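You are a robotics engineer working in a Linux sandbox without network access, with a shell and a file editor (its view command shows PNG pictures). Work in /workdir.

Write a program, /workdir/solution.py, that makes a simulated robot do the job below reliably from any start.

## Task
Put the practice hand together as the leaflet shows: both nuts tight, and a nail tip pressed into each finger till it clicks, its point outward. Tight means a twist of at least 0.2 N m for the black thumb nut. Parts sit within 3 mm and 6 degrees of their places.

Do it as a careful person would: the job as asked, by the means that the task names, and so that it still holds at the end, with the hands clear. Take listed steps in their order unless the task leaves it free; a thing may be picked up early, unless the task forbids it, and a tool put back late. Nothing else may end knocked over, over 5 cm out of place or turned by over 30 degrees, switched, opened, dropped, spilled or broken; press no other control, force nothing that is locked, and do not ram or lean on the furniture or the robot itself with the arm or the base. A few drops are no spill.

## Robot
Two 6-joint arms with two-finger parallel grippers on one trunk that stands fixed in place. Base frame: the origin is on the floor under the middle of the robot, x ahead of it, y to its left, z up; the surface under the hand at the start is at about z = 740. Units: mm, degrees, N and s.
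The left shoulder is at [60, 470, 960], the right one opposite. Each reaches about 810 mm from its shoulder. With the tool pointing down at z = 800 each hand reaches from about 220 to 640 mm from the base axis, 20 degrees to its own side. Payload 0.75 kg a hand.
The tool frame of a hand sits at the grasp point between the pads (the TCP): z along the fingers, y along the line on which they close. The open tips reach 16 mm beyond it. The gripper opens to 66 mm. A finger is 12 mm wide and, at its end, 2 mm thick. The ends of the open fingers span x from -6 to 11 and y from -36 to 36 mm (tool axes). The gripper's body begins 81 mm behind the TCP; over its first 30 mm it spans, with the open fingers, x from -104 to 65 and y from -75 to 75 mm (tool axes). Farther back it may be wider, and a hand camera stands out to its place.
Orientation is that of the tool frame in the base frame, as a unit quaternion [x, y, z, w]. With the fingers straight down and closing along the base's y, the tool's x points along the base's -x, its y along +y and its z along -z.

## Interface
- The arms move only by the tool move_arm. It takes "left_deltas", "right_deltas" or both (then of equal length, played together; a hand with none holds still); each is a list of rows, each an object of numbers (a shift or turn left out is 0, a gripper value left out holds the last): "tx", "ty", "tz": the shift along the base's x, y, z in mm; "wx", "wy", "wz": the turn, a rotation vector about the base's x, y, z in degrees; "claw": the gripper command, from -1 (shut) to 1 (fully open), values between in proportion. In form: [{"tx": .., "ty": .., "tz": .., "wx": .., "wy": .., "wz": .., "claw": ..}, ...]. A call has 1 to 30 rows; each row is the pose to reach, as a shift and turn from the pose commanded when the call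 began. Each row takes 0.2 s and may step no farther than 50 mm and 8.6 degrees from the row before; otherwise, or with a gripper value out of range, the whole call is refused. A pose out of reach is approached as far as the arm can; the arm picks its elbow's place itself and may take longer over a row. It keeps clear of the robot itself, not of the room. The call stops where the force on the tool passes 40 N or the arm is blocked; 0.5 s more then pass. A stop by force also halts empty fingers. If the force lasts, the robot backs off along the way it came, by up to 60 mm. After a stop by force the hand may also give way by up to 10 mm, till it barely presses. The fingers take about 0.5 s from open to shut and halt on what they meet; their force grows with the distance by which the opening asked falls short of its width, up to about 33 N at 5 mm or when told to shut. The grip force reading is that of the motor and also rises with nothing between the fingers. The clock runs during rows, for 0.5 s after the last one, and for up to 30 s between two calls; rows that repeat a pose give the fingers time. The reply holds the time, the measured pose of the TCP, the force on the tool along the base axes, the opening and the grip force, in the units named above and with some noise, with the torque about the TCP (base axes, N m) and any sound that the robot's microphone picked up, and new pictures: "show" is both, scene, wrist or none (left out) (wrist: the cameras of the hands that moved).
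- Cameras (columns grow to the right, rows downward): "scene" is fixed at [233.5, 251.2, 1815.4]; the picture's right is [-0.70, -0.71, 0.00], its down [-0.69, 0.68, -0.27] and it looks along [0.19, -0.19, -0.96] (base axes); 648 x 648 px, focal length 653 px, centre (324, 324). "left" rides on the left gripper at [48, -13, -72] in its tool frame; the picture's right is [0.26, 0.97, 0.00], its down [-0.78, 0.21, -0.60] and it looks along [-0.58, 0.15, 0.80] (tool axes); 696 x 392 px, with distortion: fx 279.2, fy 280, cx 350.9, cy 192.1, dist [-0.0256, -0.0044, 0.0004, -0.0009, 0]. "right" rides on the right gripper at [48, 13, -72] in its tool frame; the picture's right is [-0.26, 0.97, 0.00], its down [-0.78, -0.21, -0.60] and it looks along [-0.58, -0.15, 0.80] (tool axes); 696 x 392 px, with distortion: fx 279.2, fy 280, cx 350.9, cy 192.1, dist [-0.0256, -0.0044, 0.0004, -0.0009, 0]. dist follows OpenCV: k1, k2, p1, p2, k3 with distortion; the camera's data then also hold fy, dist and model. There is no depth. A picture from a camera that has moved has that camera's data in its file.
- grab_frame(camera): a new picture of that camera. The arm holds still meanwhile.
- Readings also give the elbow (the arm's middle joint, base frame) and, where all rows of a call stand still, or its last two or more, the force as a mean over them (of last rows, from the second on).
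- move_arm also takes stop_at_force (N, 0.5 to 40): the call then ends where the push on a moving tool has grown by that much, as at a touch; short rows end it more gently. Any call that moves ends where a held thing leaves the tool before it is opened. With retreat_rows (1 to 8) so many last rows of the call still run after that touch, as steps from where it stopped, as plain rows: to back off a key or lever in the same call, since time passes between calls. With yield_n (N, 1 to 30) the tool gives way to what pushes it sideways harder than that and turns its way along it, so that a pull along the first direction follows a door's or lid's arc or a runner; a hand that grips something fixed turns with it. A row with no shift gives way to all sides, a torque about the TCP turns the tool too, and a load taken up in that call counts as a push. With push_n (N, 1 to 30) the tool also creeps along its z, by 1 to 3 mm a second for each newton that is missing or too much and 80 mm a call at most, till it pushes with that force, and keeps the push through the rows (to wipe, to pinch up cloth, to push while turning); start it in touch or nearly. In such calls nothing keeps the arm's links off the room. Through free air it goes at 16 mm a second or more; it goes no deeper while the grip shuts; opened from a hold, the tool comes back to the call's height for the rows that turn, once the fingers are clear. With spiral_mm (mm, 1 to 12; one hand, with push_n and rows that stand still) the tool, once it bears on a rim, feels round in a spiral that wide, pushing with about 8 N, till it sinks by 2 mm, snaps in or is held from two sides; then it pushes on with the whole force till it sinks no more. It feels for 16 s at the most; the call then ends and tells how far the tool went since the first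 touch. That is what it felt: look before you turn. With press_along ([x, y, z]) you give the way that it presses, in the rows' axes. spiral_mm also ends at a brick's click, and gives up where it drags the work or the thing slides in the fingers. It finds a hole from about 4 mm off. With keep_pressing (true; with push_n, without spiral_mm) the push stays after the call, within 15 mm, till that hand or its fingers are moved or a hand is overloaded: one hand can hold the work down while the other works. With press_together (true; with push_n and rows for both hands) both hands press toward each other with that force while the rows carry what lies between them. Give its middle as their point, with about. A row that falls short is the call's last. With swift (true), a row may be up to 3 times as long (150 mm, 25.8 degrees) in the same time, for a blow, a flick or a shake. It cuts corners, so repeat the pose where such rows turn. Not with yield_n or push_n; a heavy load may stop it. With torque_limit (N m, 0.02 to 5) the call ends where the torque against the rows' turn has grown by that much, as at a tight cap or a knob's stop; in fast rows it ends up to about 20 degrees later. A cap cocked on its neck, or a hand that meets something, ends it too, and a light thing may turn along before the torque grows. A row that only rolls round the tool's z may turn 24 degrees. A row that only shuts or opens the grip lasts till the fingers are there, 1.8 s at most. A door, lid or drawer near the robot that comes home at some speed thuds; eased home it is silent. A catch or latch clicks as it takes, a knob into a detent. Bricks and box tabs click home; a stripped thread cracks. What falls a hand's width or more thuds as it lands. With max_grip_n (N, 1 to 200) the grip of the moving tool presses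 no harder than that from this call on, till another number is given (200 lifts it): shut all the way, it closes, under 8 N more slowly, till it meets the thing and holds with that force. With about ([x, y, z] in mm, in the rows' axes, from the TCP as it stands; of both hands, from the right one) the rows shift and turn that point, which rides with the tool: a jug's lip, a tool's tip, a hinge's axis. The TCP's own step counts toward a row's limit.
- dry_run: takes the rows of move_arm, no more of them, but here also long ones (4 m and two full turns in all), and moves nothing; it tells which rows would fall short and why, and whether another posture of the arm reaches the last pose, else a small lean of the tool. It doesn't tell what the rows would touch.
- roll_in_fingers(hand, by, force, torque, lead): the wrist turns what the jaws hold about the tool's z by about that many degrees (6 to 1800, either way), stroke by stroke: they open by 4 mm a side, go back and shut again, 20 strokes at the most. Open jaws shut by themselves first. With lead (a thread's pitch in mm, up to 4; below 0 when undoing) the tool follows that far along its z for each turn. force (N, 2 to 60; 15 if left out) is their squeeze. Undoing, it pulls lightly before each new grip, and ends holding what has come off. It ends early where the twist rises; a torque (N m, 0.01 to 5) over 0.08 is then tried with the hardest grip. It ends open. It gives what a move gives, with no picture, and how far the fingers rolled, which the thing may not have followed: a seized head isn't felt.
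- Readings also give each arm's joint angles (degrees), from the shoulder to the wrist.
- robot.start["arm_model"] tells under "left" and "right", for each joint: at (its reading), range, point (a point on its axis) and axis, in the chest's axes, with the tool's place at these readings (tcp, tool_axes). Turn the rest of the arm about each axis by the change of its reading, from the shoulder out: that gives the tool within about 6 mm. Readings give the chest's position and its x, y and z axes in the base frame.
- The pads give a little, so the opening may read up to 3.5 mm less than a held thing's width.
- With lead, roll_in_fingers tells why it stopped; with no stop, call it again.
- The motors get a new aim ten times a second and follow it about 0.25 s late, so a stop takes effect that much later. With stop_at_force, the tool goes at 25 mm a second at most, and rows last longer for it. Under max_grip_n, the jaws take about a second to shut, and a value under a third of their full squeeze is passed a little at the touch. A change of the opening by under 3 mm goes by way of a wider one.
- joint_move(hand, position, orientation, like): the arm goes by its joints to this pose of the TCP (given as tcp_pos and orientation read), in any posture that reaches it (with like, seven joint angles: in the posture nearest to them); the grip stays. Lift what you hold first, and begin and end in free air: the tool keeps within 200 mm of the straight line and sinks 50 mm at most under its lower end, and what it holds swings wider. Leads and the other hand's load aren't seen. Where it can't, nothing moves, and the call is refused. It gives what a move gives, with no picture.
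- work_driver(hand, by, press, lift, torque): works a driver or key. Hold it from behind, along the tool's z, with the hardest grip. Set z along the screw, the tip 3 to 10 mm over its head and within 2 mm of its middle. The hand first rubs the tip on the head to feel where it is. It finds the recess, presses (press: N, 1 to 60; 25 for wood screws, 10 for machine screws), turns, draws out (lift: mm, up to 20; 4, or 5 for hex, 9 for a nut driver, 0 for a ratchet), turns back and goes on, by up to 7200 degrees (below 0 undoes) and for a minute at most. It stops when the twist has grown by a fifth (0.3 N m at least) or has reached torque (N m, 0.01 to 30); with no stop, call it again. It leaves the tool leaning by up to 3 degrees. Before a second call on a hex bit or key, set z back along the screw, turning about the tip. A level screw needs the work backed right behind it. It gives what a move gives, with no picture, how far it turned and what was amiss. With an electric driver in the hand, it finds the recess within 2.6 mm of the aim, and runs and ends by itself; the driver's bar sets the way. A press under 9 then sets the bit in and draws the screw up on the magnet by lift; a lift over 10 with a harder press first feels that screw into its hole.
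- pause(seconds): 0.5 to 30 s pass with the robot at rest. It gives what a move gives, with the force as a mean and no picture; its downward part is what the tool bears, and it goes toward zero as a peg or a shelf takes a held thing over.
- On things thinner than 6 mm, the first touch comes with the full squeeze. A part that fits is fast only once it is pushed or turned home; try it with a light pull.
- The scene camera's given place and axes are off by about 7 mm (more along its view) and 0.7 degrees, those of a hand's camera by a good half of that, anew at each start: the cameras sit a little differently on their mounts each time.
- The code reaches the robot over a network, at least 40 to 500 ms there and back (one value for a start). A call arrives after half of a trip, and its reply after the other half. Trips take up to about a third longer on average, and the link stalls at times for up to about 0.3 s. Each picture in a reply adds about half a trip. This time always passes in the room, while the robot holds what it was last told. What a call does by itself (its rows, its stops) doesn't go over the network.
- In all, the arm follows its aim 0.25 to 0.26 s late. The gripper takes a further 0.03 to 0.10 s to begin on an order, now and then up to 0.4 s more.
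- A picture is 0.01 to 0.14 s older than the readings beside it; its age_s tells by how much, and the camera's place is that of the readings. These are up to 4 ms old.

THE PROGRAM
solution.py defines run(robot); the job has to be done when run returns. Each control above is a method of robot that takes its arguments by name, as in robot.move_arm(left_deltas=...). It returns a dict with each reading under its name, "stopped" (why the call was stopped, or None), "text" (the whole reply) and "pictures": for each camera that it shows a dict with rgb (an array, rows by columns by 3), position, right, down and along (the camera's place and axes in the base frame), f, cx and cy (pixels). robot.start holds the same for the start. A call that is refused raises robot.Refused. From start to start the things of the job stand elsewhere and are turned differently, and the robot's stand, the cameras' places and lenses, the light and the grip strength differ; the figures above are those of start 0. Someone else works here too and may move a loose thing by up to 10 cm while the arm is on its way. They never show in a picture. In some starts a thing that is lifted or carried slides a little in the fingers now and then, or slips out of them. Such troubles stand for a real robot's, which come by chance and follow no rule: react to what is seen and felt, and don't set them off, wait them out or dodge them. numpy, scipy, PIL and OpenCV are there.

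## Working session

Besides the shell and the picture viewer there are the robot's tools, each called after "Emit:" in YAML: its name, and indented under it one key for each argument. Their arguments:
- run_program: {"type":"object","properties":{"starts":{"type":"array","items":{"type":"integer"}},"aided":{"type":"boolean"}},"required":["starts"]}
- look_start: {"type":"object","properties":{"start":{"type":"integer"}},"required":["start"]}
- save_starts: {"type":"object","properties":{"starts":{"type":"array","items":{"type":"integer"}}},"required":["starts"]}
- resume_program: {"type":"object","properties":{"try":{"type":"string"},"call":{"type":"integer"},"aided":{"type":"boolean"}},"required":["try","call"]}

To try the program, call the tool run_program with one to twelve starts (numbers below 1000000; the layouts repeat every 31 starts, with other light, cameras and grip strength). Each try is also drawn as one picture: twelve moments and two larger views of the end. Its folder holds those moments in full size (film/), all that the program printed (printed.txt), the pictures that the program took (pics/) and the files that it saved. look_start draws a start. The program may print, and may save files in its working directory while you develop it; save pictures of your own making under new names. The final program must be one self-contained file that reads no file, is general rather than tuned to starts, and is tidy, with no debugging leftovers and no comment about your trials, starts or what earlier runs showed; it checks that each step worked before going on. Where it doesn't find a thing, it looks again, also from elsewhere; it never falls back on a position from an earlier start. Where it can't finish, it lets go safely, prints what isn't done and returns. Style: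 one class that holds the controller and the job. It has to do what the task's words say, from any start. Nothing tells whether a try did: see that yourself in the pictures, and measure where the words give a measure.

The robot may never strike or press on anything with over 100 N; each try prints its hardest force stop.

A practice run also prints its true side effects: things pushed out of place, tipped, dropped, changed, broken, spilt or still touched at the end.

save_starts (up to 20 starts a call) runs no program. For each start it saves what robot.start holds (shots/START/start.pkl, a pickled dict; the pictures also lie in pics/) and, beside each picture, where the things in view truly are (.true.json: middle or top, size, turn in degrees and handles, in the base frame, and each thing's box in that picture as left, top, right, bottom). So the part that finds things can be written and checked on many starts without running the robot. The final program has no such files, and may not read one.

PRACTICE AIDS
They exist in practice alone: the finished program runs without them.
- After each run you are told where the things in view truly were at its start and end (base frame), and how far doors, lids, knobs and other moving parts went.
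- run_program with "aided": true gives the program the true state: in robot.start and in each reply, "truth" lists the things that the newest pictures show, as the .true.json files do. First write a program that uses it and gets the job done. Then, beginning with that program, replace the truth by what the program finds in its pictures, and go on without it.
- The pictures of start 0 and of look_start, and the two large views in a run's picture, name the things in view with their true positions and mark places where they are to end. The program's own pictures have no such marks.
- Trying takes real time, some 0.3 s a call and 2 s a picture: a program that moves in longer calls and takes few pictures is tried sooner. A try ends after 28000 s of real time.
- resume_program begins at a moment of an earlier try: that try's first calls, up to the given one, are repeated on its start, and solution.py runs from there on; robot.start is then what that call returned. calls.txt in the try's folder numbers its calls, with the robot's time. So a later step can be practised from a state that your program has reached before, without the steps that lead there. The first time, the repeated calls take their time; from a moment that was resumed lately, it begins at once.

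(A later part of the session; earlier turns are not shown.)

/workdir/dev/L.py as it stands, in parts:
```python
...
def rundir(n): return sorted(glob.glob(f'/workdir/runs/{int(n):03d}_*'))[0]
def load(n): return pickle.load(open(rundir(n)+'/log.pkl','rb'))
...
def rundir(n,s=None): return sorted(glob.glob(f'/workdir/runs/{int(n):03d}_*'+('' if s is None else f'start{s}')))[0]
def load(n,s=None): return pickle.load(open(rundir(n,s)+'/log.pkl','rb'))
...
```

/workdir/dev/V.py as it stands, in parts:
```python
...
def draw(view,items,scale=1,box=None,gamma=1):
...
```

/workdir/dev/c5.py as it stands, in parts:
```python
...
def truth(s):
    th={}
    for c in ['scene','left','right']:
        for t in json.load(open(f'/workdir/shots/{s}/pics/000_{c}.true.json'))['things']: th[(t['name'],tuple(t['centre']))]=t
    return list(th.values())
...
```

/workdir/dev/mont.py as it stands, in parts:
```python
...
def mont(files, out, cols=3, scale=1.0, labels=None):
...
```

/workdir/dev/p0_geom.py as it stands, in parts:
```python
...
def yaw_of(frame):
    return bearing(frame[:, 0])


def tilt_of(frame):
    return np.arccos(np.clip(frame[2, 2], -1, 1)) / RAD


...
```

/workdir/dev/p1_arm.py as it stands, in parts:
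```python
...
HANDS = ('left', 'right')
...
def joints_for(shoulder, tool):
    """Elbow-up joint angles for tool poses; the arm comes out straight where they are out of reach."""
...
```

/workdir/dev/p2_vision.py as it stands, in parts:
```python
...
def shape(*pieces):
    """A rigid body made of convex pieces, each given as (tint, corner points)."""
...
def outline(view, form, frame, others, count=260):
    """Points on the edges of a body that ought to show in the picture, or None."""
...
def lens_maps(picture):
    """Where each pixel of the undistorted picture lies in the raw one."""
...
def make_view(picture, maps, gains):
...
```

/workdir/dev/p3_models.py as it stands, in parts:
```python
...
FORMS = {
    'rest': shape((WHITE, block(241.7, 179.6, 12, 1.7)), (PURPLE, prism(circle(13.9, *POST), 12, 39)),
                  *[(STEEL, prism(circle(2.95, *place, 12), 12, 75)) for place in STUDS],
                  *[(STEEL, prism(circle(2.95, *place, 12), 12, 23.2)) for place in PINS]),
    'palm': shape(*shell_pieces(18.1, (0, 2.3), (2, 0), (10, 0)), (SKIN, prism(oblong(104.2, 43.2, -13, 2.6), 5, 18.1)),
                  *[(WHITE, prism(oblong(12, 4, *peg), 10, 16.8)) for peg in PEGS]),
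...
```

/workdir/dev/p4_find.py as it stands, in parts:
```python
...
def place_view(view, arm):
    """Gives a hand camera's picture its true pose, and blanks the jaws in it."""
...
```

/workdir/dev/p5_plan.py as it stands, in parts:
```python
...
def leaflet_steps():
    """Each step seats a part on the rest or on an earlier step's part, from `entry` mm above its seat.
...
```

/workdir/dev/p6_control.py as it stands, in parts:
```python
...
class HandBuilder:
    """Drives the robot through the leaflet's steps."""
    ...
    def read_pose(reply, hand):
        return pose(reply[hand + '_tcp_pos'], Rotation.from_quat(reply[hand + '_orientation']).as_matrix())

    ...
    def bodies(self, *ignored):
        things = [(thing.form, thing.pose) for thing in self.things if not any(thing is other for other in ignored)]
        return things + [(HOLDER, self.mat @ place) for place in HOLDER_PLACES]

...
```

```bash
cd /workdir/dev && cat p6_control.py dbg.py mk.sh e6.py V.py L.py mont.py c5.py
```

```text
# ---------------------------------------------------------------- the controller and the job

WIDE_OPEN = 66
JOINT_SCATTER = np.array([0.06, 0.1, 0.14, 0.1, 0.2, 0.2])
JOINT_SUBSETS = (np.arange(1, 64)[:, None] >> np.arange(6)) % 2


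class HandBuilder:
    """Drives the robot through the leaflet's steps."""

    def __init__(self, robot):
        self.robot = robot
        self.arms = [self.new_arm(hand) for hand in HANDS]
        self.steps = leaflet_steps()
        self.things = []
        self.mat = self.rest = self.reply = None
        self.note(robot.start)

    # ------------------------------------------------------------ moving

    def new_arm(self, hand):
        start = self.robot.start
        picture = start['pictures'][hand]
        return Record(name=hand, shoulder=np.add(start['chest position'], start['arm_model'][hand]['point'][1]),
                      ways=np.zeros(6, int), trims=np.zeros((3, 6)), errors=np.zeros(len(ERROR_SIGMAS)),
                      mount=inverse(self.read_pose(start, hand)) @ camera_pose(picture), maps=lens_maps(picture),
                      gains=white_balance(picture['rgb']), held=None, parked=False)

    @staticmethod
    def read_pose(reply, hand):
        return pose(reply[hand + '_tcp_pos'], Rotation.from_quat(reply[hand + '_orientation']).as_matrix())

    def note(self, reply):
        self.reply = reply
        for arm in self.arms:
            arm.read = self.read_pose(reply, arm.name)
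            arm.joints = joints_for(arm.shoulder, arm.read)
            arm.tool = true_tool(arm.shoulder, arm.errors, arm.joints)
            arm.width = reply[arm.name + '_gripper_width']
            arm.force = np.array(reply[arm.name + '_force'])
            if arm.held:
                arm.held.pose = arm.tool @ arm.held.local

    def call(self, control, **arguments):
        self.note(getattr(self.robot, control)(**arguments))
        return self.reply

    def reset_aim(self, arm):
        """Commands the present pose outright, so that the commanded pose is known again."""
        arm.aim = chain(arm.shoulder, arm.joints + joint_lag(arm.joints, 0))[0]
        self.call('joint_move', hand=arm.name, position=arm.aim[:3, 3].tolist(),
                  orientation=Rotation.from_matrix(arm.aim[:3, :3]).as_quat().tolist(),
                  like=self.reply[arm.name + '_joint angles'])

    def send(self, arm, joint_aims, opening=None, **options):
        """Plays a series of aims for the joints. Returns False if the move was stopped."""
        queue = []
        for joints in joint_aims:
            last = queue[-1] if queue else arm.aim
            step = twist_between(last, chain(arm.shoulder, np.clip(joints, *JOINT_RANGE.T))[0])
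            count = int(max(norm(step[:3]) / 49, norm(step[3:]) / 8.5)) + 1
            queue += [twisted(last, step * (index + 1) / count) for index in range(count)]
        while queue:
            batch, queue = queue[:30], queue[30:]
            rows = [dict(zip(('tx', 'ty', 'tz', 'wx', 'wy', 'wz'), twist_between(arm.aim, aim).round(5).tolist()))
                    for aim in batch]
            if opening is not None:
                rows[0]['claw'] = float(np.clip(2 * opening / WIDE_OPEN - 1, -1, 1))
            self.call('move_arm', **{arm.name + '_deltas': rows}, **options)
            arm.aim = batch[-1]
            if self.reply['stopped']:
                self.say('STOPPED', self.reply['stopped'])  #D
                arm.aim = arm.read
                return False
        return True

    def hold(self, arm, rows=1, **options):
        return self.send(arm, [joints_for(arm.shoulder, arm.aim)] * rows, **options)

    def relax(self, arm, **options):
        """Takes the load off whatever the tool presses on or pulls at."""
        arm.ways[:] = 0
        easy = arm.joints + joint_lag(arm.joints, 0) + arm.trims[1:].mean(axis=0)
        return self.send(arm, [easy], **options)

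    def follow(self, arm, tools, **options):
        """Takes the tool through true poses, leading each joint by its sag and friction."""
        aims, last = [], arm.joints
        for tool in tools:
            joints = read_joints(arm.shoulder, arm.errors, tool)
            moves = abs(joints - last) > 0.05
            arm.ways[moves] = np.sign(joints - last)[moves]
            last = np.where(moves, joints, last)
            aims.append(joints + joint_lag(joints, arm.ways) + arm.trims[arm.ways, range(6)])
        return self.send(arm, aims, **options)

    def glide(self, arm, goal, stride=12, **options):
        return self.follow(arm, steps_along(sweep(arm.shoulder, arm.tool, goal), stride), **options)

    def nudge(self, arm, goal, weights, learn=True):
        """One small correction. Every joint that moves lands a little at random, so as few move as will do."""
        slopes = weights @ jacobian(arm.shoulder, arm.joints)
        wanted = weights @ twist_between(arm.tool, goal)
        chosen = slopes * JOINT_SUBSETS[:, None]
        steps = np.linalg.solve(chosen.transpose(0, 2, 1) @ chosen + 0.01 * np.eye(6), (wanted @ chosen)[..., None])
        steps = steps[..., 0]
        scatter = np.minimum(0.02 + 0.4 * abs(steps), JOINT_SCATTER) + 0.5 * JOINT_SCATTER * (steps * arm.ways <= 0)
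        risk = ((wanted - steps @ slopes.T) ** 2 + (scatter * JOINT_SUBSETS) ** 2 @ slopes.T ** 2).sum(axis=1)
        step, moves = steps[risk.argmin()], np.nonzero(JOINT_SUBSETS[risk.argmin()])[0]
        arm.ways[moves] = np.sign(step[moves])
        target, aims = arm.joints + step, joints_for(arm.shoulder, arm.aim)
        aims[moves] = (target + joint_lag(target, arm.ways) + arm.trims[arm.ways, range(6)])[moves]
        went = self.send(arm, [aims])
        if learn:
            short = target - arm.joints
            change = np.where(short * step > 0.6 * step ** 2, 0.8 * short + 0.04 * arm.ways, 0.5 * short)
            arm.trims[arm.ways[moves], moves] += np.clip(change[moves], -0.25, 0.25)
            arm.trims = np.clip(arm.trims, -0.7, 0.7)
        return went

    @staticmethod
    def weights_for(offset, sideways, height, tilt, yaw):
        """Turns a tool's twist into multiples of the tolerances at a point `offset` from it."""
        return lever(offset) / np.array([[sideways, sideways, height, tilt, tilt, yaw]]).T

    def settle(self, arm, goal, weights, tries=8):
        """Nudges the tool till it is within its tolerances of a true pose."""
        trace = []  #D
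        for _ in range(tries):
            trace.append(norm(weights @ twist_between(arm.tool, goal)))  #D
            if norm(weights @ twist_between(arm.tool, goal)) < 1 or not self.nudge(arm, goal, weights):
                break
        self.say('   settle', np.array(trace), twist_between(arm.tool, goal))  #D
        return norm(weights @ twist_between(arm.tool, goal))

    def clearance(self, tool, opening, load=None, ignored=()):
        """How far the gripper and its load would be from the things, the table, the wall and the leaflet."""
        moving = gripper_bodies(tool, opening) + ([(load.form, tool @ load.local)] if load else [])
        points = np.vstack([carry(frame, form.points) for form, frame in moving])
        x, y, z = carry(inverse(self.mat), points).T
        leaflet = np.maximum(195 + 0.45 * z - x, abs(y - 65) - 300)
        least = min(25, (points[:, 2] - ground_under(self.mat, points)).min(), leaflet.min(), y.min() + TABLE_SIDE)
        for body in self.bodies(load, *ignored):
            for part in moving:
                least = min(least, gap(part, body, max(least, 0)))
        return least

    def travel(self, arm, goal, opening=None):
        """Goes to a pose by the lowest way that is clear, once the other arm is out of the way."""
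        for other in self.arms:
            if other is not arm and not other.parked:
                self.park(other)
        arm.parked = False
        return self.swing(arm, goal, opening)

    def swing(self, arm, goal, opening=None):
        for rise in (0, 12, 25, 40, 60, 85, 120):
            level = max(arm.tool[2, 3], goal[2, 3]) + rise
            first, last = (shifted(tool, UP * (level - tool[2, 3])) for tool in (arm.tool, goal))
            across = sweep(arm.shoulder, first, last)
            if self.mat is None or all(self.clearance(tool, max(arm.width, opening or 0), arm.held) > 10
                                       for tool in steps_along(across, 18, 12)):
                break
        way = steps_along(sweep(arm.shoulder, arm.tool, first), 20) + steps_along(across, 36, 8)
        return self.follow(arm, way + steps_along(sweep(arm.shoulder, last, goal), 20) + [goal], opening=opening)

    def park(self, arm):
        self.swing(arm, pose([300, 440 * SIDE[arm.name], 960], DOWN))
        arm.parked = True

    # ------------------------------------------------------------ seeing

    def bodies(self, *ignored):
        things = [(thing.form, thing.pose) for thing in self.things if not any(thing is other for other in ignored)]
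        return things + [(HOLDER, self.mat @ place) for place in HOLDER_PLACES]

    def look(self, arm):
        self.hold(arm, show='wrist')
        view = make_view(self.reply['pictures'][arm.name], arm.maps, arm.gains)
        view.joints, view.opening = arm.joints, arm.width
        place_view(view, arm)
        return view

    def viewpoint(self, arm, point, distance, heading):
        """A tool pose from which the clear part of the picture shows a point, as steeply as the arm can."""
        sight = unit(arm.mount[:3, :3] @ [0, -0.38, 1])
        sideways = unit(np.cross(point - arm.shoulder, UP))
        for slant in range(0, 60, 8):
            for change in (0, -45, 45, -90, 90, 180):
                axes = turn(sideways * slant) @ tool_axes(heading + change, -12)
                tool = pose(point - axes @ (sight * distance + arm.mount[:3, 3]), axes)
                if strain(arm, tool) < 1 and self.clearance(tool, WIDE_OPEN) > 24:
                    return tool
        return None

    def look_at(self, arm, point, distance, heading, opening=WIDE_OPEN):
        tool = self.viewpoint(arm, point, distance, heading)
        if tool is not None:
            self.travel(arm, tool, None if arm.held else opening)
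        return self.look(arm)

    def survey(self, arm):
        """Pictures of the arm's half of the table."""
        side = SIDE[arm.name]
        return [self.look_at(arm, carry(self.mat, [x, side * y, 0]), distance, side * heading, opening)
                for x, y, distance, heading, opening in SURVEY]

    def get_bearings(self):
        """Finds the mat, calibrates both arms on it and finds all the things."""
        for arm in self.arms:
            self.reset_aim(arm)
        for arm in sorted(self.arms, key=lambda one: -SIDE[one.name] * one.tool[1, 3]):
            self.park(arm)
        for picture in (self.robot.grab_frame(camera='scene'), self.robot.start):
            scene = picture['pictures']['scene']
            if self.mat is None:
                self.mat = find_mat(make_view(scene, lens_maps(scene), white_balance(scene['rgb'])))
        if self.mat is None:
            raise RuntimeError('the work mat is not to be seen')
        views = []
        for arm in self.arms:
            own = self.survey(arm)
            gains = white_balance(np.vstack([view.rgb[:130] for view in own]))
            arm.gains *= gains
            for view in own:
                view.rgb *= gains
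            for span in (30, 12, 5):
                calibrate(arm, own, None, span)
            for span in (70, 40, 20, 10, 6, 4, 2.5):
                agreement = calibrate(arm, own, self.mat, span, with_grid=span < 7)
            self.say('calibrated', arm.name, round(agreement, 2), arm.errors)  #D
            if agreement < 0.8:
                raise RuntimeError(f'the {arm.name} camera could not be lined up with the mat')
            views += own
        for kind in FORMS:
            self.identify(views, kind)
        self.rest = self.things[0]

    def lacking(self, kind):
        wanted = max(1, sum(step.kind == kind for step in self.steps))
        return wanted - sum(thing.kind == kind for thing in self.things)

    def identify(self, views, kind):
        """Adds the things of a kind that are not yet known and show in the pictures."""
        form, found = FORMS[kind], []
        maps = colour_maps(views, self.mat, 16)
        for place in likely_places(maps, self.mat, kind, self.lacking(kind) + 4):
            others = self.bodies() + [(MAT, self.mat)]
            ways = lying_poses(form, self.mat, place)
            if kind == 'nail':
                ways = [(self.mat @ holder, loose(1, 1, 0.5, 0.3, 0.3, 2)) for holder in HOLDER_PLACES
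                        if norm((self.mat @ holder - place)[:2, 3]) < 10] or ways
            chosen = best_views(views, form, ways[0][0], 3)
            if chosen and min(gap((form, ways[0][0]), body) for body in self.bodies()) > -4:
                found.append(max((fit(chosen, form, *way, others, (7, 3.5, 2.5)) for way in ways),
                                 key=lambda result: result.score))
        for result in sorted(found, key=lambda result: -result.score):
            free = min(gap((form, result.pose), body) for body in self.bodies()) > -4
            if self.lacking(kind) and result.score > 0.6 and free:
                self.things.append(Record(kind=kind, form=form, pose=result.pose, spread=result.spread, step=None))
                self.say('found', kind, round(result.score, 2), self.where(result.pose))  #D

    def track(self, view, thing, drift=(0.5, 0.5, 0.3, 0.1, 0.1, 0.3)):
        """Updates a thing's pose from a picture. Returns how well it matches, or None if it is out of view."""
        others = self.bodies(thing) + [(MAT, self.mat)]
        result = fit([view], thing.form, thing.pose, thing.spread + loose(*drift), others, (6, 3, 2))
        if result.count < 25:
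            return None
        if result.score < 0.75:
            wider = fit([view], thing.form, thing.pose, thing.spread + loose(5, 5, *drift[2:5], 8), others, (20, 10, 5, 2.5))
            if wider.score > result.score + 0.1:
                result = wider
        self.say('   track', thing.kind, round(result.score, 2), result.count, twist_between(thing.pose, result.pose), np.sqrt(np.diag(result.spread)))  #D
        if result.score > 0.5:
            change = result.pose @ inverse(thing.pose)
            for rider in self.things:
                if rider is thing or thing is self.rest and rider.step:
                    rider.pose = change @ rider.pose
            thing.spread = result.spread
        return result.score

    def track_held(self, view, arm, drift=(0.3, 0.3, 0.3, 0.5, 0.5, 0.5)):
        score = self.track(view, arm.held, drift)
        arm.held.local = inverse(arm.tool) @ arm.held.pose
        return score


import pickle, time
np.set_printoptions(precision=2,suppress=True,linewidth=250)
class Debug(HandBuilder):
    def __init__(self,robot):
        self.log=[]; self.lines=[]; self.npic=0; self.t0=time.time()
        super().__init__(robot)
    def say(self,*a):
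        self.lines.append(f"[{len(self.log)} {self.reply['time_s']:.0f}] "+' '.join(' '.join(str(x).split()).replace('[ ','[').replace(' ]',']') for x in a))
    def where(self,T): return np.r_[T[:3,3],yaw_of(T),tilt_of(T)].round(1)
    def call(self,control,**kw):
        if self.log: self.log[-1]['after']=self.state() if self.log[-1]['pics'] else None
        r=super().call(control,**kw)
        self.log.append(dict(control=control,kw={k:v for k,v in kw.items() if 'deltas' not in k},reply={k:v for k,v in r.items() if k!='pictures'},pics=list(r.get('pictures',{})),before=self.state() if r.get('pictures') else None,aims=[getattr(a,'aim',None) for a in self.arms]))
        snd=[l for l in r['text'].split('\n') if 'sound' in l.lower() or 'hear' in l.lower()]
        if snd: self.say('SOUND',*snd)
        return r
    def state(self):
        return dict(mat=self.mat,errors=[a.errors.copy() for a in self.arms],gains=[a.gains.copy() for a in self.arms],trims=[a.trims.copy() for a in self.arms],mounts=[a.mount for a in self.arms],
            things=[(t.kind,t.pose.copy(),t.spread.copy(),t.step and t.step.name,[a.name for a in self.arms if a.held is t]) for t in self.things])
    def dump(self):
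        self.log[-1]['after']=self.state()
        st={k:v for k,v in self.robot.start.items() if k!='pictures'}; st['pictures']={h:dict(p,rgb=p['rgb'].shape) for h,p in self.robot.start.get('pictures',{}).items()}
        pickle.dump(dict(start=st,log=self.log),open('log.pkl','wb')); open('trace.txt','w').write('\n'.join(self.lines)+'\n')
        print('wall',round(time.time()-self.t0),'cpu',round(time.process_time()))
def guarded(robot,f):
    b=Debug(robot)
    try: f(b)
    except Exception:
        import traceback; print(traceback.format_exc()[-900:])
    b.dump()
#!/bin/bash
cd /workdir; cat dev/p[0-9]*.py dev/dbg.py "$@" > solution.py; python3 -m py_compile solution.py; date
def run(robot): guarded(robot,lambda b:b.get_bearings())
import sys,os; sys.path.insert(0,'/workdir/dev')
os.environ['OPENBLAS_NUM_THREADS']='1'
from L import *
for _f in sorted(glob.glob('/workdir/dev/p[0-9]*.py')): exec(compile(open(_f).read(),_f,'exec'))
def img(view): return np.ascontiguousarray(np.clip(view.rgb,0,255).astype(np.uint8)[:,:,::-1])
def draw(view,items,scale=1,box=None,gamma=1):
    im=img(view)
    if gamma!=1: im=(255*(im/255)**gamma).astype(np.uint8)
    o=np.zeros(2)
    if box is not None:
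        x0,y0,w,h=map(int,box); o=np.array([x0,y0]); im=cv2.warpAffine(im,np.float32([[1,0,-x0],[0,1,-y0]]),(w,h))
    im=cv2.resize(im,None,fx=scale,fy=scale,interpolation=cv2.INTER_CUBIC)
    for it in items:
        if isinstance(it,tuple):
            m=outline(view,it[0],it[1],[],900)
            if m is None: continue
            px=m.pixels; hit=np.ones(len(px),bool)
        else:
            if it.marks is None: continue
            px=project(view,carry(it.pose,it.marks.points))[0]; hit=it.marks.hit
        for p,h in zip((px-o+0.5)*scale-0.5,hit):
            if abs(p).max()<1e4: cv2.circle(im,tuple(np.round(p).astype(int)),1 if scale>1.5 else 0,(0,255,0) if h else (0,0,255),-1)
    return im
def overhead(view,frame,x0,x1,y0,y1,z,res):
    X,Y=np.meshgrid(np.arange(x0,x1,res),np.arange(y1,y0,-res))
    px,d=project(view,carry(frame,np.stack([X,Y,X*0+z],-1))); px[d<20]=-99
    px=px.astype(np.float32)
    return cv2.remap(view.rgb,px,None,cv2.INTER_CUBIC),cv2.remap(view.clear,px,None,cv2.INTER_LINEAR),d
import pickle,glob,cv2,numpy as np,sys
sys.path.insert(0,'/workdir/dev')
from mont import mont
np.set_printoptions(precision=2,suppress=True,linewidth=170)
def rundir(n): return sorted(glob.glob(f'/workdir/runs/{int(n):03d}_*'))[0]
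def load(n): return pickle.load(open(rundir(n)+'/log.pkl','rb'))
def bgr(p): return np.ascontiguousarray(p['rgb'][:,:,::-1])
def camRt(p): 
    R=np.array([p['right'],p['down'],p['along']]).T; U,_,V=np.linalg.svd(R); return U@V,np.array(p['position'],float)
def proj(p,X,R=None,t=None):
    if R is None: R,t=camRt(p)
    c=(np.asarray(X,float)-t)@R; x=c[...,0]/c[...,2]; y=c[...,1]/c[...,2]
    k=p.get('dist',np.zeros(5)); r2=np.minimum(x*x+y*y,4); g=1+k[0]*r2+k[1]*r2*r2+k[4]*r2**3
    u=x*g+2*k[2]*x*y+k[3]*(r2+2*x*x); v=y*g+k[2]*(r2+2*y*y)+2*k[3]*x*y
    o=np.stack([u*p['f']+p['cx'],v*p.get('fy',p['f'])+p['cy']],-1); o[c[...,2]<1]=-1e4
    return o
def ortho(p,x0,x1,y0,y1,z,res,R=None,t=None):
    xs=np.arange(x1,x0,-res); ys=np.arange(y1,y0,-res)
    X=np.stack(list(np.meshgrid(xs,ys,indexing='ij'))+[np.full((len(xs),len(ys)),z)],-1)
    uv=proj(p,X,R,t).astype(np.float32)
    return cv2.remap(bgr(p),uv[...,0],uv[...,1],cv2.INTER_CUBIC)
def rundir(n,s=None): return sorted(glob.glob(f'/workdir/runs/{int(n):03d}_*'+('' if s is None else f'start{s}')))[0]
def load(n,s=None): return pickle.load(open(rundir(n,s)+'/log.pkl','rb'))
def qr(l,h): return np.array(l[h+'_joint angles'])[[0,1,3,4,5,6]]
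import sys, cv2, numpy as np
def mont(files, out, cols=3, scale=1.0, labels=None):
    ims=[cv2.imread(f) if isinstance(f,str) else f for f in files]
    ims=[cv2.resize(i,None,fx=scale,fy=scale,interpolation=cv2.INTER_AREA if scale<1 else cv2.INTER_CUBIC) for i in ims]
    h=max(i.shape[0] for i in ims); w=max(i.shape[1] for i in ims)
    rows=(len(ims)+cols-1)//cols
    M=np.zeros((rows*h,cols*w,3),np.uint8)
    for k,i in enumerate(ims):
        r,c=divmod(k,cols); M[r*h:r*h+i.shape[0],c*w:c*w+i.shape[1]]=i
        if labels: cv2.putText(M,str(labels[k]),(c*w+4,r*h+16),0,0.55,(0,255,255),1,cv2.LINE_AA)
    cv2.imwrite(out,M)
if __name__=='__main__':
    mont(sys.argv[4:],sys.argv[1],int(sys.argv[2]),float(sys.argv[3]),[f.split('/')[-1][:-4] for f in sys.argv[4:]])
from V import *
import json
def truth(s):
    th={}
    for c in ['scene','left','right']:
        for t in json.load(open(f'/workdir/shots/{s}/pics/000_{c}.true.json'))['things']: th[(t['name'],tuple(t['centre']))]=t
    return list(th.values())
def matpose(s):
    n=max([t for t in truth(s) if 'nail' in t['name']],key=lambda t:t['centre'][1])
    return flat(*n['centre'][:2],740,n['yaw']+90)@flat(50,150,0)
if __name__=='__main__':
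  ims=[]
  for s in range(31):
    p=pickle.load(open(f'/workdir/shots/{s}/start.pkl','rb'))['pictures']['scene']
    v=make_view(p,lens_maps(p),white_balance(p['rgb']))
    im=np.clip(overhead(v,matpose(s)@flat(0,0,0,-90),-700,750,-260,330,0,3.2)[0],0,255).astype(np.uint8)[:,:,::-1].copy()
    im[int((330-230)/3.2),::3]=(0,0,255); im[int((330+208)/3.2),::3]=(0,0,255); im[::3,int((700+650)/3.2)]=(0,0,255)
    ims.append(im)
    far=[]
    for t in truth(s):
        c=np.array(t['centre'][:2]); d=[norm(c-[60,y]) for y in(470,-470)]; k=np.argmin(d)
        if min(d)>615 and 'rest' not in t['name']: far.append(f"{t['name'].split()[0]}:{min(d):.0f}/{abs((t['yaw']-bearing(c-[60,[470,-470][k]]))%180-90):.0f}")
    if far: print(s,*far,end=' | ')
  mont(ims,'/workdir/v/a.png',4,1,list(range(31)))
```

```bash
cd /workdir && ls runs/010_start23 runs/010_start23/pics | head -50; for s in 23 5 15 8; do echo == $s; cat runs/010_start$s/trace.txt; done
```

```text
runs/010_start23:
calls.txt
film
film.png
log.pkl
pics
printed.txt
solution.py
trace.txt

runs/010_start23/pics:
000_left.json
000_left.png
000_right.json
000_right.png
000_scene.json
000_scene.png
006_scene.json
006_scene.png
008_left.json
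008_left.png
011_left.json
011_left.png
013_left.json
013_left.png
016_left.json
016_left.png
018_left.json
018_left.png
021_left.json
021_left.png
024_left.json
024_left.png
027_left.json
027_left.png
029_left.json
029_left.png
032_left.json
032_left.png
036_right.json
036_right.png
039_right.json
039_right.png
041_right.json
041_right.png
044_right.json
044_right.png
046_right.json
046_right.png
049_right.json
== 23
[24 50] calibrated left 0.99 [0.23 -0.44 -0.47 -2.75 2.06 -0.32 0.01 0.01 -0.19 -0.08 9.62 -2.56 -2.03 -0.3 0.4 0.52 -2.08 1.12 7.84 -0.13 -0.2 0.09]
[45 98] calibrated right 0.99 [0.05 0.05 -0.61 -0.68 0.53 -1.04 0.03 0.04 -0.08 0.06 2.12 -4.56 -1.19 -0.02 -0.09 0.11 -1.29 3.99 1.77 -0.19 0.02 0.02]
[45 98] found rest 0.9 [427.1 16.1 746. -87.5 0.]
[45 98] found palm 0.81 [521.2 199.5 745.7 180. 0.2]
[45 98] found dome 0.97 [607.4 354.2 745.9 176.6 0.3]
[45 98] found bolster 0.93 [363.5 207.7 746.1 163.9 0.2]
[45 98] found thumb 0.98 [574.9 -448.7 739.6 -89.2 0.1]
[45 98] found long finger 0.97 [501.7 -373.2 746.1 -119. 1.9]
[45 98] found medium finger 0.96 [525.5 -239.8 746.1 179.9 0.]
[45 98] found medium finger 0.89 [594.4 -63.8 745.8 77.7 0.1]
[45 98] found short finger 0.68 [306.2 -187.5 744.8 86.3 12.2]
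[45 98] found riser 0.97 [630.6 252.2 739.9 -1. 0.1]
[45 98] found riser 0.76 [424.6 315.2 746.1 -0. 0.1]
[45 98] found nut 0.84 [304.4 33.1 740.7 0.5 10.4]
[45 98] found nut 0.82 [603.8 -160. 745.6 3. 0.]
[45 98] found nail 0.99 [414.8 -135.3 758. 178.9 0.]
[45 98] found nail 0.99 [414.2 -335.3 757.7 179.8 0.]
[45 98] found nail 0.98 [414.5 -285.3 757.9 179.9 0.]
[45 98] found nail 0.98 [414.7 -235.3 758. 179.6 0.]
[45 98] found nail 0.96 [414.8 -185.3 757.9 179.8 0.1]
== 5
[24 48] calibrated left 0.99 [0.08 -0.13 -0.47 1.06 2.2 0.1 0.01 -0.01 -0.03 -0.21 -2.05 -18.72 -1.3 -0.02 0.23 0.17 -4.17 1.5 0.7 -0.22 0.09 -0.09]
[45 94] calibrated right 0.98 [0.44 0.14 0.23 -2.46 1.6 -5.07 0.03 -0.01 -0.09 -0.2 8.77 -16.7 0.16 -0.12 -0.42 1. -5.29 -0.56 2.82 0.49 -0.37 -0.11]
[45 94] found rest 0.95 [502.1 -53. 745.7 -3.5 0.1]
[45 94] found palm 0.83 [512.7 141.4 745.8 -179.5 0.1]
[45 94] found dome 0.99 [504.6 323.2 746.1 -76.9 0.4]
[45 94] found bolster 0.95 [326.6 250.9 745.5 92.2 0.3]
[45 94] found thumb 0.95 [511.5 -514.5 739.5 -18.7 0.1]
[45 94] found long finger 0.96 [565.1 -418.8 746.1 13.5 0.]
[45 94] found medium finger 0.95 [559.2 -192.2 745.6 -4.9 0.1]
[45 94] found medium finger 0.94 [518.5 -301.1 745.5 82.3 0.1]
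[45 94] found short finger 0.94 [294.2 -180.8 743.6 58.1 5.7]
[45 94] found riser 0.95 [274.1 217.1 740.3 1.2 0.1]
[45 94] found riser 0.79 [335.7 65.1 746.7 -0.3 0.]
[45 94] found nut 0.8 [609.5 -268. 744.6 9.6 38.]
[45 94] found nut 0.73 [325.5 -278.4 746.3 -0.1 0.1]
[45 94] found nail 1.0 [412.8 -394.1 758. -179.3 0.]
[45 94] found nail 0.99 [411.9 -294.1 757.9 -179.3 0.]
[45 94] found nail 0.98 [410.9 -194. 757.6 -180. 0.]
[45 94] found nail 0.98 [411.5 -244. 757.7 -179.7 0.]
[45 94] found nail 0.98 [412.4 -344.1 757.9 -179.4 0.]
== 15
[24 47] calibrated left 0.98 [0.49 -0.04 0.22 -1.38 2.35 4.72 0.01 0. -0. -0.08 6.92 -22.61 0.34 -0.26 0.02 1.11 -4.58 -2.77 6.43 0.94 0.06 -0.15]
[45 92] calibrated right 1.0 [0.22 -0.03 -0.03 1.85 1.02 2.7 0.01 0. -0.01 -0.03 21.39 -26.53 -0.32 0.22 0.01 0.49 0.68 -3.77 2. -0.02 0.13 0.12]
[45 92] found rest 0.96 [519.4 -40.1 746.2 -178.7 0.1]
[45 92] found palm 0.8 [571.6 141.4 746.1 -178.7 0.2]
[45 92] found dome 0.98 [584.2 316.5 746. -110.6 0.]
[45 92] found bolster 0.95 [368.5 286.7 745.5 140.2 0.1]
[45 92] found thumb 0.92 [499.6 -502.9 740. -111.9 0.1]
[45 92] found long finger 0.66 [650.8 -512.6 740. -95.2 0.]
[45 92] found medium finger 0.95 [342.5 -107.8 739.9 -110.8 0.]
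[45 92] found short finger 0.98 [383.4 -200.8 745.7 163.6 2.6]
[45 92] found riser 0.9 [323.9 -8.8 740.1 1.7 0.1]
[45 92] found riser 0.71 [442.2 153.8 746.3 1.6 0.]
[45 92] found nut 0.84 [662.7 -163.9 745.8 -2.9 0.]
[45 92] found nut 0.78 [565. -508.4 740. 8.8 0.1]
[45 92] found nail 0.99 [475.3 -295.7 758.2 -178.6 0.]
[45 92] found nail 0.99 [477.4 -395.6 757.9 -179.3 0.]
[45 92] found nail 0.99 [474. -245.7 758.3 -178.7 0.]
[45 92] found nail 0.98 [476.2 -345.6 758. -178.7 0.]
[45 92] found nail 0.94 [472.9 -195.9 758.3 -179.3 0.1]
== 8
[24 50] calibrated left 0.97 [0.21 -0. -0.21 -2.74 0.96 1.76 0.02 0. -0.09 -0.16 10.04 -5.08 -1.59 -0.16 0.08 0.47 3.6 2.5 1.17 -0.41 0.36 -0.11]
[46 103] calibrated right 0.99 [0.19 0.23 -0.21 -2.26 1.29 -1.03 0.02 0.01 -0.11 0.14 8.41 -5.5 -1.68 -0.08 -0.44 0.42 -7.46 -1.32 2.48 0.44 -0.39 0.31]
[46 103] found rest 0.95 [488.2 63.9 746.3 -12.7 0.1]
[46 103] found palm 0.79 [544.1 234.1 746.3 177.5 0.1]
[46 103] found dome 0.98 [609.2 386.9 746.2 -100.1 0.3]
[46 103] found bolster 0.75 [334.3 381.5 746.3 42.6 5.7]
[46 103] found thumb 0.96 [335.7 -431.7 740.4 -70.6 0.1]
[46 103] found long finger 0.92 [560.2 -331.4 745.8 -9. 0.1]
[46 103] found medium finger 0.94 [607.6 -222.6 746.3 -104.8 0.]
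[46 103] found medium finger 0.91 [469.1 -233.5 746.2 98. 0.]
[46 103] found short finger 0.96 [526.2 -152.5 745.9 177.4 0.]
[46 103] found riser 0.69 [502.9 395.9 746.3 -2.5 0.]
[46 103] found nut 0.8 [361.7 -196.7 745.9 -2.1 0.]
[46 103] found nut 0.78 [282.1 -237.1 740. -4.8 0.]
[46 103] found nail 0.99 [415.9 -295.7 758.1 177.6 0.]
[46 103] found nail 0.99 [422.1 -145.8 758. 177.3 0.]
[46 103] found nail 0.97 [420.1 -195.9 758. 177.3 0.]
[46 103] found nail 0.97 [418. -245.8 758.1 177.5 0.]
[46 103] found nail 0.96 [424.1 -95.9 758.1 176.9 0.1]
```

View /workdir/start0/pics/000_scene.png

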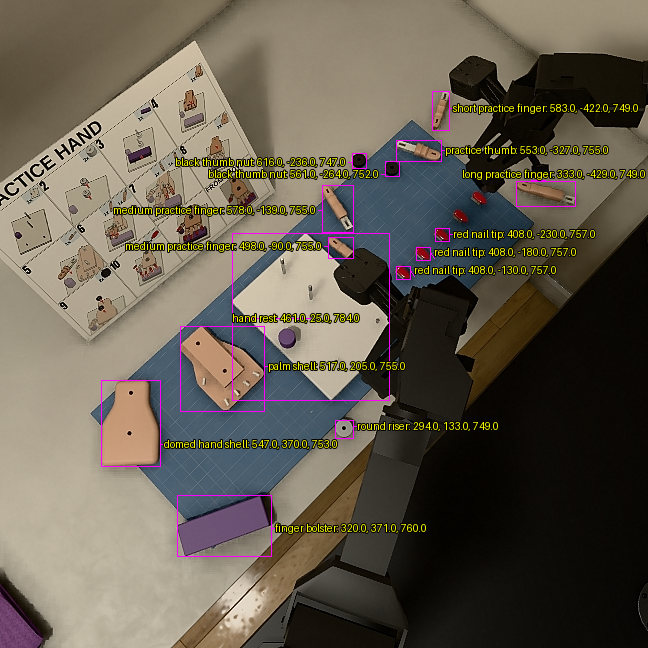

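```bash
cd /workdir && head -20 runs/010_start23/calls.txt && cat runs/010_start23/pics/008_left.json && python3 - <<'E'
import sys; sys.path.insert(0,'/workdir/dev')
from c5 import *
for s in (15,8):
    print(s)
    for t in truth(s): print(t)
L=load(10,23)
print(L['log'][5]['reply']['text'])
print(L['start'].keys())
E
```

```text
1 0.8 s joint_move
2 1.7 s joint_move
3 4.5 s move_arm
4 9.2 s move_arm
5 9.3 s grab_frame
6 11.4 s move_arm
7 12.3 s move_arm
8 15.4 s move_arm
9 16.2 s move_arm
10 18.7 s move_arm
11 19.6 s move_arm
12 22.5 s move_arm
13 23.3 s move_arm
14 26.4 s move_arm
15 27.3 s move_arm
16 29.8 s move_arm
17 30.6 s move_arm
18 35.2 s move_arm
19 36.0 s move_arm
20 42.0 s move_arm
{"position": [333.1, 395.2, 1031.9], "right": [-0.2499, 0.9666, 0.0581], "down": [0.8882, 0.2049, 0.4112], "along": [0.3855, 0.1544, -0.9097], "f": 279.2, "cx": 350.9, "cy": 192.1, "fy": 280.0, "dist": [-0.0256, -0.0044, 0.0004, -0.0009, 0], "model": "radial", "age_s": 0.046}15
{'name': 'hand rest', 'centre': [511.0, -25.0, 784.0], 'size': [180.0, 242.0, 76.0], 'yaw': -90.0, 'tilt': 0, 'foot_top_z': [746.0, 822.0], 'box': [581, -20, 718, 140]}
{'name': 'round riser', 'centre': [317.0, 10.0, 749.0], 'size': [28.0, 28.0, 18.0], 'yaw': -146.0, 'tilt': 0, 'foot_top_z': [740.0, 758.0]}
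{'name': 'round riser', 'centre': [438.0, 170.0, 755.0], 'size': [28.0, 28.0, 18.0], 'yaw': -60.0, 'tilt': 0, 'foot_top_z': [746.0, 764.0]}
{'name': 'finger bolster', 'centre': [367.0, 305.0, 760.0], 'size': [136.0, 48.0, 28.0], 'yaw': 139.0, 'tilt': 0, 'foot_top_z': [746.0, 774.0]}
{'name': 'palm shell', 'centre': [567.0, 155.0, 755.0], 'size': [92.0, 138.0, 18.0], 'yaw': -90.0, 'tilt': 0, 'foot_top_z': [746.0, 764.0]}
{'name': 'practice thumb', 'centre': [481.0, -488.0, 749.0], 'size': [23.0, 82.0, 18.0], 'yaw': -23.0, 'tilt': 0, 'foot_top_z': [740.0, 758.0], 'box': [227, 121, 299, 144]}
{'name': 'medium practice finger', 'centre': [633.0, -495.0, 749.0], 'size': [19.0, 94.0, 18.0], 'yaw': -6.0, 'tilt': 0, 'foot_top_z': [740.0, 758.0], 'box': [277, 215, 339, 235]}
{'name': 'long practice finger', 'centre': [351.0, -432.0, 750.0], 'size': [20.0, 106.0, 18.0], 'yaw': 44.0, 'tilt': 81, 'foot_top_z': [738.0, 761.0], 'box': [234, -26, 265, 51]}
{'name': 'medium practice finger', 'centre': [332.0, -89.0, 749.0], 'size': [19.0, 94.0, 18.0], 'yaw': -22.0, 'tilt': 0, 'foot_top_z': [740.0, 758.0]}
{'name': 'short practice finger', 'centre': [371.0, -182.0, 755.0], 'size': [17.0, 80.0, 18.0], 'yaw': -108.0, 'tilt': 0, 'foot_top_z': [746.0, 764.0]}
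{'name': 'domed hand shell', 'centre': [584.0, 330.0, 753.0], 'size': [92.0, 138.0, 14.0], 'yaw': -22.0, 'tilt': 0, 'foot_top_z': [746.0, 760.0]}
{'name': 'black thumb nut', 'centre': [652.0, -152.0, 752.0], 'size': [26.0, 26.0, 13.0], 'yaw': -30.0, 'tilt': 0, 'foot_top_z': [746.0, 759.0]}
{'name': 'black thumb nut', 'centre': [547.0, -494.0, 746.0], 'size': [26.0, 26.0, 13.0], 'yaw': 48.0, 'tilt': 0, 'foot_top_z': [740.0, 753.0], 'box': [275, 169, 293, 189]}
{'name': 'red nail tip', 'centre': [458.0, -180.0, 757.0], 'size': [14.0, 29.0, 10.0], 'yaw': -90.0, 'tilt': 0, 'foot_top_z': [752.0, 762.0], 'box': [530, 2, 547, 37]}
{'name': 'red nail tip', 'centre': [458.0, -230.0, 757.0], 'size': [14.0, 29.0, 10.0], 'yaw': -90.0, 'tilt': 0, 'foot_top_z': [752.0, 762.0], 'box': [478, 20, 495, 53]}
{'name': 'red nail tip', 'centre': [458.0, -280.0, 757.0], 'size': [14.0, 29.0, 10.0], 'yaw': -90.0, 'tilt': 0, 'foot_top_z': [752.0, 762.0], 'box': [428, 38, 445, 69]}
8
{'name': 'hand rest', 'centre': [482.0, 73.0, 784.0], 'size': [180.0, 242.0, 76.0], 'yaw': 77.0, 'tilt': 0, 'foot_top_z': [746.0, 822.0], 'box': [457, 5, 674, 188]}
{'name': 'round riser', 'centre': [496.0, 405.0, 755.0], 'size': [28.0, 28.0, 18.0], 'yaw': -86.0, 'tilt': 0, 'foot_top_z': [746.0, 764.0]}
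{'name': 'round riser', 'centre': [272.0, 286.0, 749.0], 'size': [28.0, 28.0, 18.0], 'yaw': -88.0, 'tilt': 0, 'foot_top_z': [740.0, 758.0]}
{'name': 'finger bolster', 'centre': [326.0, 390.0, 759.0], 'size': [136.0, 48.0, 28.0], 'yaw': 43.0, 'tilt': 5, 'foot_top_z': [740.0, 779.0]}
{'name': 'palm shell', 'centre': [538.0, 243.0, 755.0], 'size': [92.0, 138.0, 18.0], 'yaw': -92.0, 'tilt': 0, 'foot_top_z': [746.0, 764.0], 'box': [650, 74, 716, 92]}
{'name': 'practice thumb', 'centre': [330.0, -424.0, 749.0], 'size': [23.0, 82.0, 18.0], 'yaw': 19.0, 'tilt': 0, 'foot_top_z': [740.0, 758.0], 'box': [144, 57, 190, 99]}
{'name': 'medium practice finger', 'centre': [602.0, -214.0, 755.0], 'size': [19.0, 94.0, 18.0], 'yaw': -15.0, 'tilt': 0, 'foot_top_z': [746.0, 764.0], 'box': [331, 203, 385, 217]}
{'name': 'long practice finger', 'centre': [556.0, -323.0, 755.0], 'size': [20.0, 106.0, 18.0], 'yaw': 81.0, 'tilt': 0, 'foot_top_z': [746.0, 764.0], 'box': [280, 170, 300, 221]}
{'name': 'medium practice finger', 'centre': [464.0, -225.0, 755.0], 'size': [19.0, 94.0, 18.0], 'yaw': -172.0, 'tilt': 0, 'foot_top_z': [746.0, 764.0], 'box': [300, 127, 360, 154]}
{'name': 'short practice finger', 'centre': [520.0, -144.0, 755.0], 'size': [17.0, 80.0, 18.0], 'yaw': -92.0, 'tilt': 0, 'foot_top_z': [746.0, 764.0], 'box': [383, 138, 396, 186]}
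{'name': 'domed hand shell', 'centre': [602.0, 396.0, 753.0], 'size': [92.0, 138.0, 14.0], 'yaw': -10.0, 'tilt': 0, 'foot_top_z': [746.0, 760.0]}
{'name': 'black thumb nut', 'centre': [276.0, -229.0, 746.0], 'size': [26.0, 26.0, 13.0], 'yaw': 96.0, 'tilt': 0, 'foot_top_z': [740.0, 753.0], 'box': [268, -23, 294, 5]}
{'name': 'black thumb nut', 'centre': [356.0, -188.0, 752.0], 'size': [26.0, 26.0, 13.0], 'yaw': -100.0, 'tilt': 0, 'foot_top_z': [746.0, 759.0], 'box': [324, 46, 345, 71]}
{'name': 'red nail tip', 'centre': [415.0, -87.0, 757.0], 'size': [14.0, 29.0, 10.0], 'yaw': -92.0, 'tilt': 0, 'foot_top_z': [752.0, 762.0], 'box': [417, 79, 429, 102]}
{'name': 'red nail tip', 'centre': [413.0, -137.0, 757.0], 'size': [14.0, 29.0, 10.0], 'yaw': -92.0, 'tilt': 0, 'foot_top_z': [752.0, 762.0], 'box': [377, 85, 389, 108]}
{'name': 'red nail tip', 'centre': [411.0, -187.0, 757.0], 'size': [14.0, 29.0, 10.0], 'yaw': -92.0, 'tilt': 0, 'foot_top_z': [752.0, 762.0], 'box': [340, 92, 352, 114]}
time_s: 12.3
left_tcp_pos: [364.0, 407.0, 950.3]
left_orientation: [0.0, 0.994, 0.001, -0.111]
left_force: [-3.8, 1.3, -0.3]
left_mean force: [-4.42, 0.78, -0.53]
left_moment: [0.04, 0.05, -0.08]
left_gripper_width: 65.9
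left_grip_force: 0.1
left_joint angles: [10.3, 3.0, 0.0, 108.7, 2.2, 80.8, 9.7]
left_elbow: [133.9, 457.1, 1255.9]
right_tcp_pos: [299.8, -439.8, 958.9]
right_orientation: [0.001, 1.0, 0.002, 0.001]
right_force: [0.3, 0.4, 1.6]
right_mean force: [-0.04, 0.79, 1.76]
right_moment: [0.0, 0.06, -0.05]
right_gripper_width: 65.9
right_grip_force: 0.1
right_joint angles: [7.1, -18.7, 0.0, 129.1, 0.2, 69.6, 7.0]
right_elbow: [20.9, -475.2, 1262.9]
left joints allow a turn about the tool's z of: [180.0, -160.0]
chest position: [-0.1, -0.0, 959.9]
chest axes: [[1.0, 0.0, 0.0], [0.0, 1.0, 0.0], [0.0, 0.0, 1.0]]
dict_keys(['stopped', 'text', 'time_s', 'left_tcp_pos', 'left_orientation', 'left_force', 'left_moment', 'left_gripper_width', 'left_grip_force', 'left_joint angles', 'left_elbow', 'right_tcp_pos', 'right_orientation', 'right_force', 'right_moment', 'right_gripper_width', 'right_grip_force', 'right_joint angles', 'right_elbow', 'chest position', 'chest axes', 'arm_model', 'pictures'])
```

```bash
cd /workdir/dev && cat > R.py <<'E'
from V import *
import json
class Run:
    def __init__(s,n,st=None):
        s.dir=rundir(n,st); d=pickle.load(open(s.dir+'/log.pkl','rb')); s.log=d['log']; s.start=d['start']
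        s.files={}
        for h in HANDS:
            fs=sorted([f for f in glob.glob(f'{s.dir}/pics/*_{h}.png') if not f.endswith(f'/000_{h}.png')],key=lambda f:int(f.split('/')[-1].split('_')[0]))
            idx=[i for i,l in enumerate(s.log) if h in l['pics']]
            for i,f in zip(idx,fs[len(fs)-len(idx):] if len(fs)>len(idx) else fs): s.files[i]=(h,f)
        s.maps={}
        s.idx=sorted(s.files)
        s.cal=next((l['after'] for l in s.log if l.get('after') and all(abs(e).sum()>0 for e in l['after']['errors'])),None)
    def arm(s,h,st):
        k=HANDS.index(h)
        return Record(name=h,shoulder=np.add(s.start['chest position'],s.start['arm_model'][h]['point'][1]),errors=st['errors'][k].copy(),mount=st['mounts'][k],gains=st['gains'][k])
    def view(s,i):
        h,f=s.files[i]; l=s.log[i]; st=l['after'] if all(abs(e).sum()>0 for e in l['after']['errors']) else s.cal
        a=s.arm(h,st); p=json.load(open(f[:-4]+'.json')); p['rgb']=cv2.imread(f)[:,:,::-1]
        if h not in s.maps: s.maps[h]=lens_maps(p)
        v=make_view(p,s.maps[h],a.gains); v.joints=joints_for(a.shoulder,HandBuilder.read_pose(l['reply'],h)); v.opening=l['reply'][h+'_gripper_width']; place_view(v,a); v.arm=a; v.i=i
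        return v
    def at(s,n):
        "view for trace tag [n ..]"
        return s.view(max(i for i in s.idx if i<n))
    def things(s,i,when='after'): return [(FORMS[t[0]],t[1]) for t in s.log[i][when]['things']]
    def show(s,ns,scale=1,box=None,cols=2,when='after',plain=False,gamma=1):
        ims=[]
        for n in ns:
            v=s.at(n); th=[] if plain else s.things(v.i,when)
            ims.append(draw2(v,th,scale,box,gamma))
        mont(ims,'/workdir/v/a.png',cols,1,list(ns))
    def builder(s,cls=None,n=None):
        b=object.__new__(cls or Quiet); st=s.cal if n is None else s.log[s.at(n).i]['after']
        b.mat=st['mat']; b.things=[]; b.steps=leaflet_steps(); b.rest=None; b.arms=[s.arm(h,st) for h in HANDS]
        for a in b.arms: a.held=None
        return b
def draw2(view,bodies,scale=1,box=None,gamma=1):
    im=draw(view,[],scale,box,gamma); o=np.zeros(2) if box is None else np.array(box[:2])
    for k,b in enumerate(bodies):
        m=outline(view,b[0],b[1],bodies[:k]+bodies[k+1:],400)
        if m is None: continue
        for p in ((m.pixels-o+0.5)*scale-0.5)[::2 if scale<2 else 1]:
            x,y=np.round(p).astype(int)
            if 0<=x<im.shape[1] and 0<=y<im.shape[0]: im[y:y+1+(scale>2),x:x+1+(scale>2)]=(0,255,0)
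    return im
class Quiet(HandBuilder):
    def say(self,*a): print(' '.join(' '.join(str(x).split()) for x in a))
    def where(self,T): return np.r_[T[:3,3],yaw_of(T),tilt_of(T)].round(1)
E
python3 - <<'E'
import sys; sys.path.insert(0,'/workdir/dev')
from R import *
r=Run(10,8); print(r.idx)
r.show([i+1 for i in r.idx[:8:2]+r.idx[11:15:2]])
E
```

```text
[5, 7, 9, 11, 13, 15, 17, 19, 21, 23, 26, 28, 30, 32, 34, 37, 39, 41, 43, 45]
```

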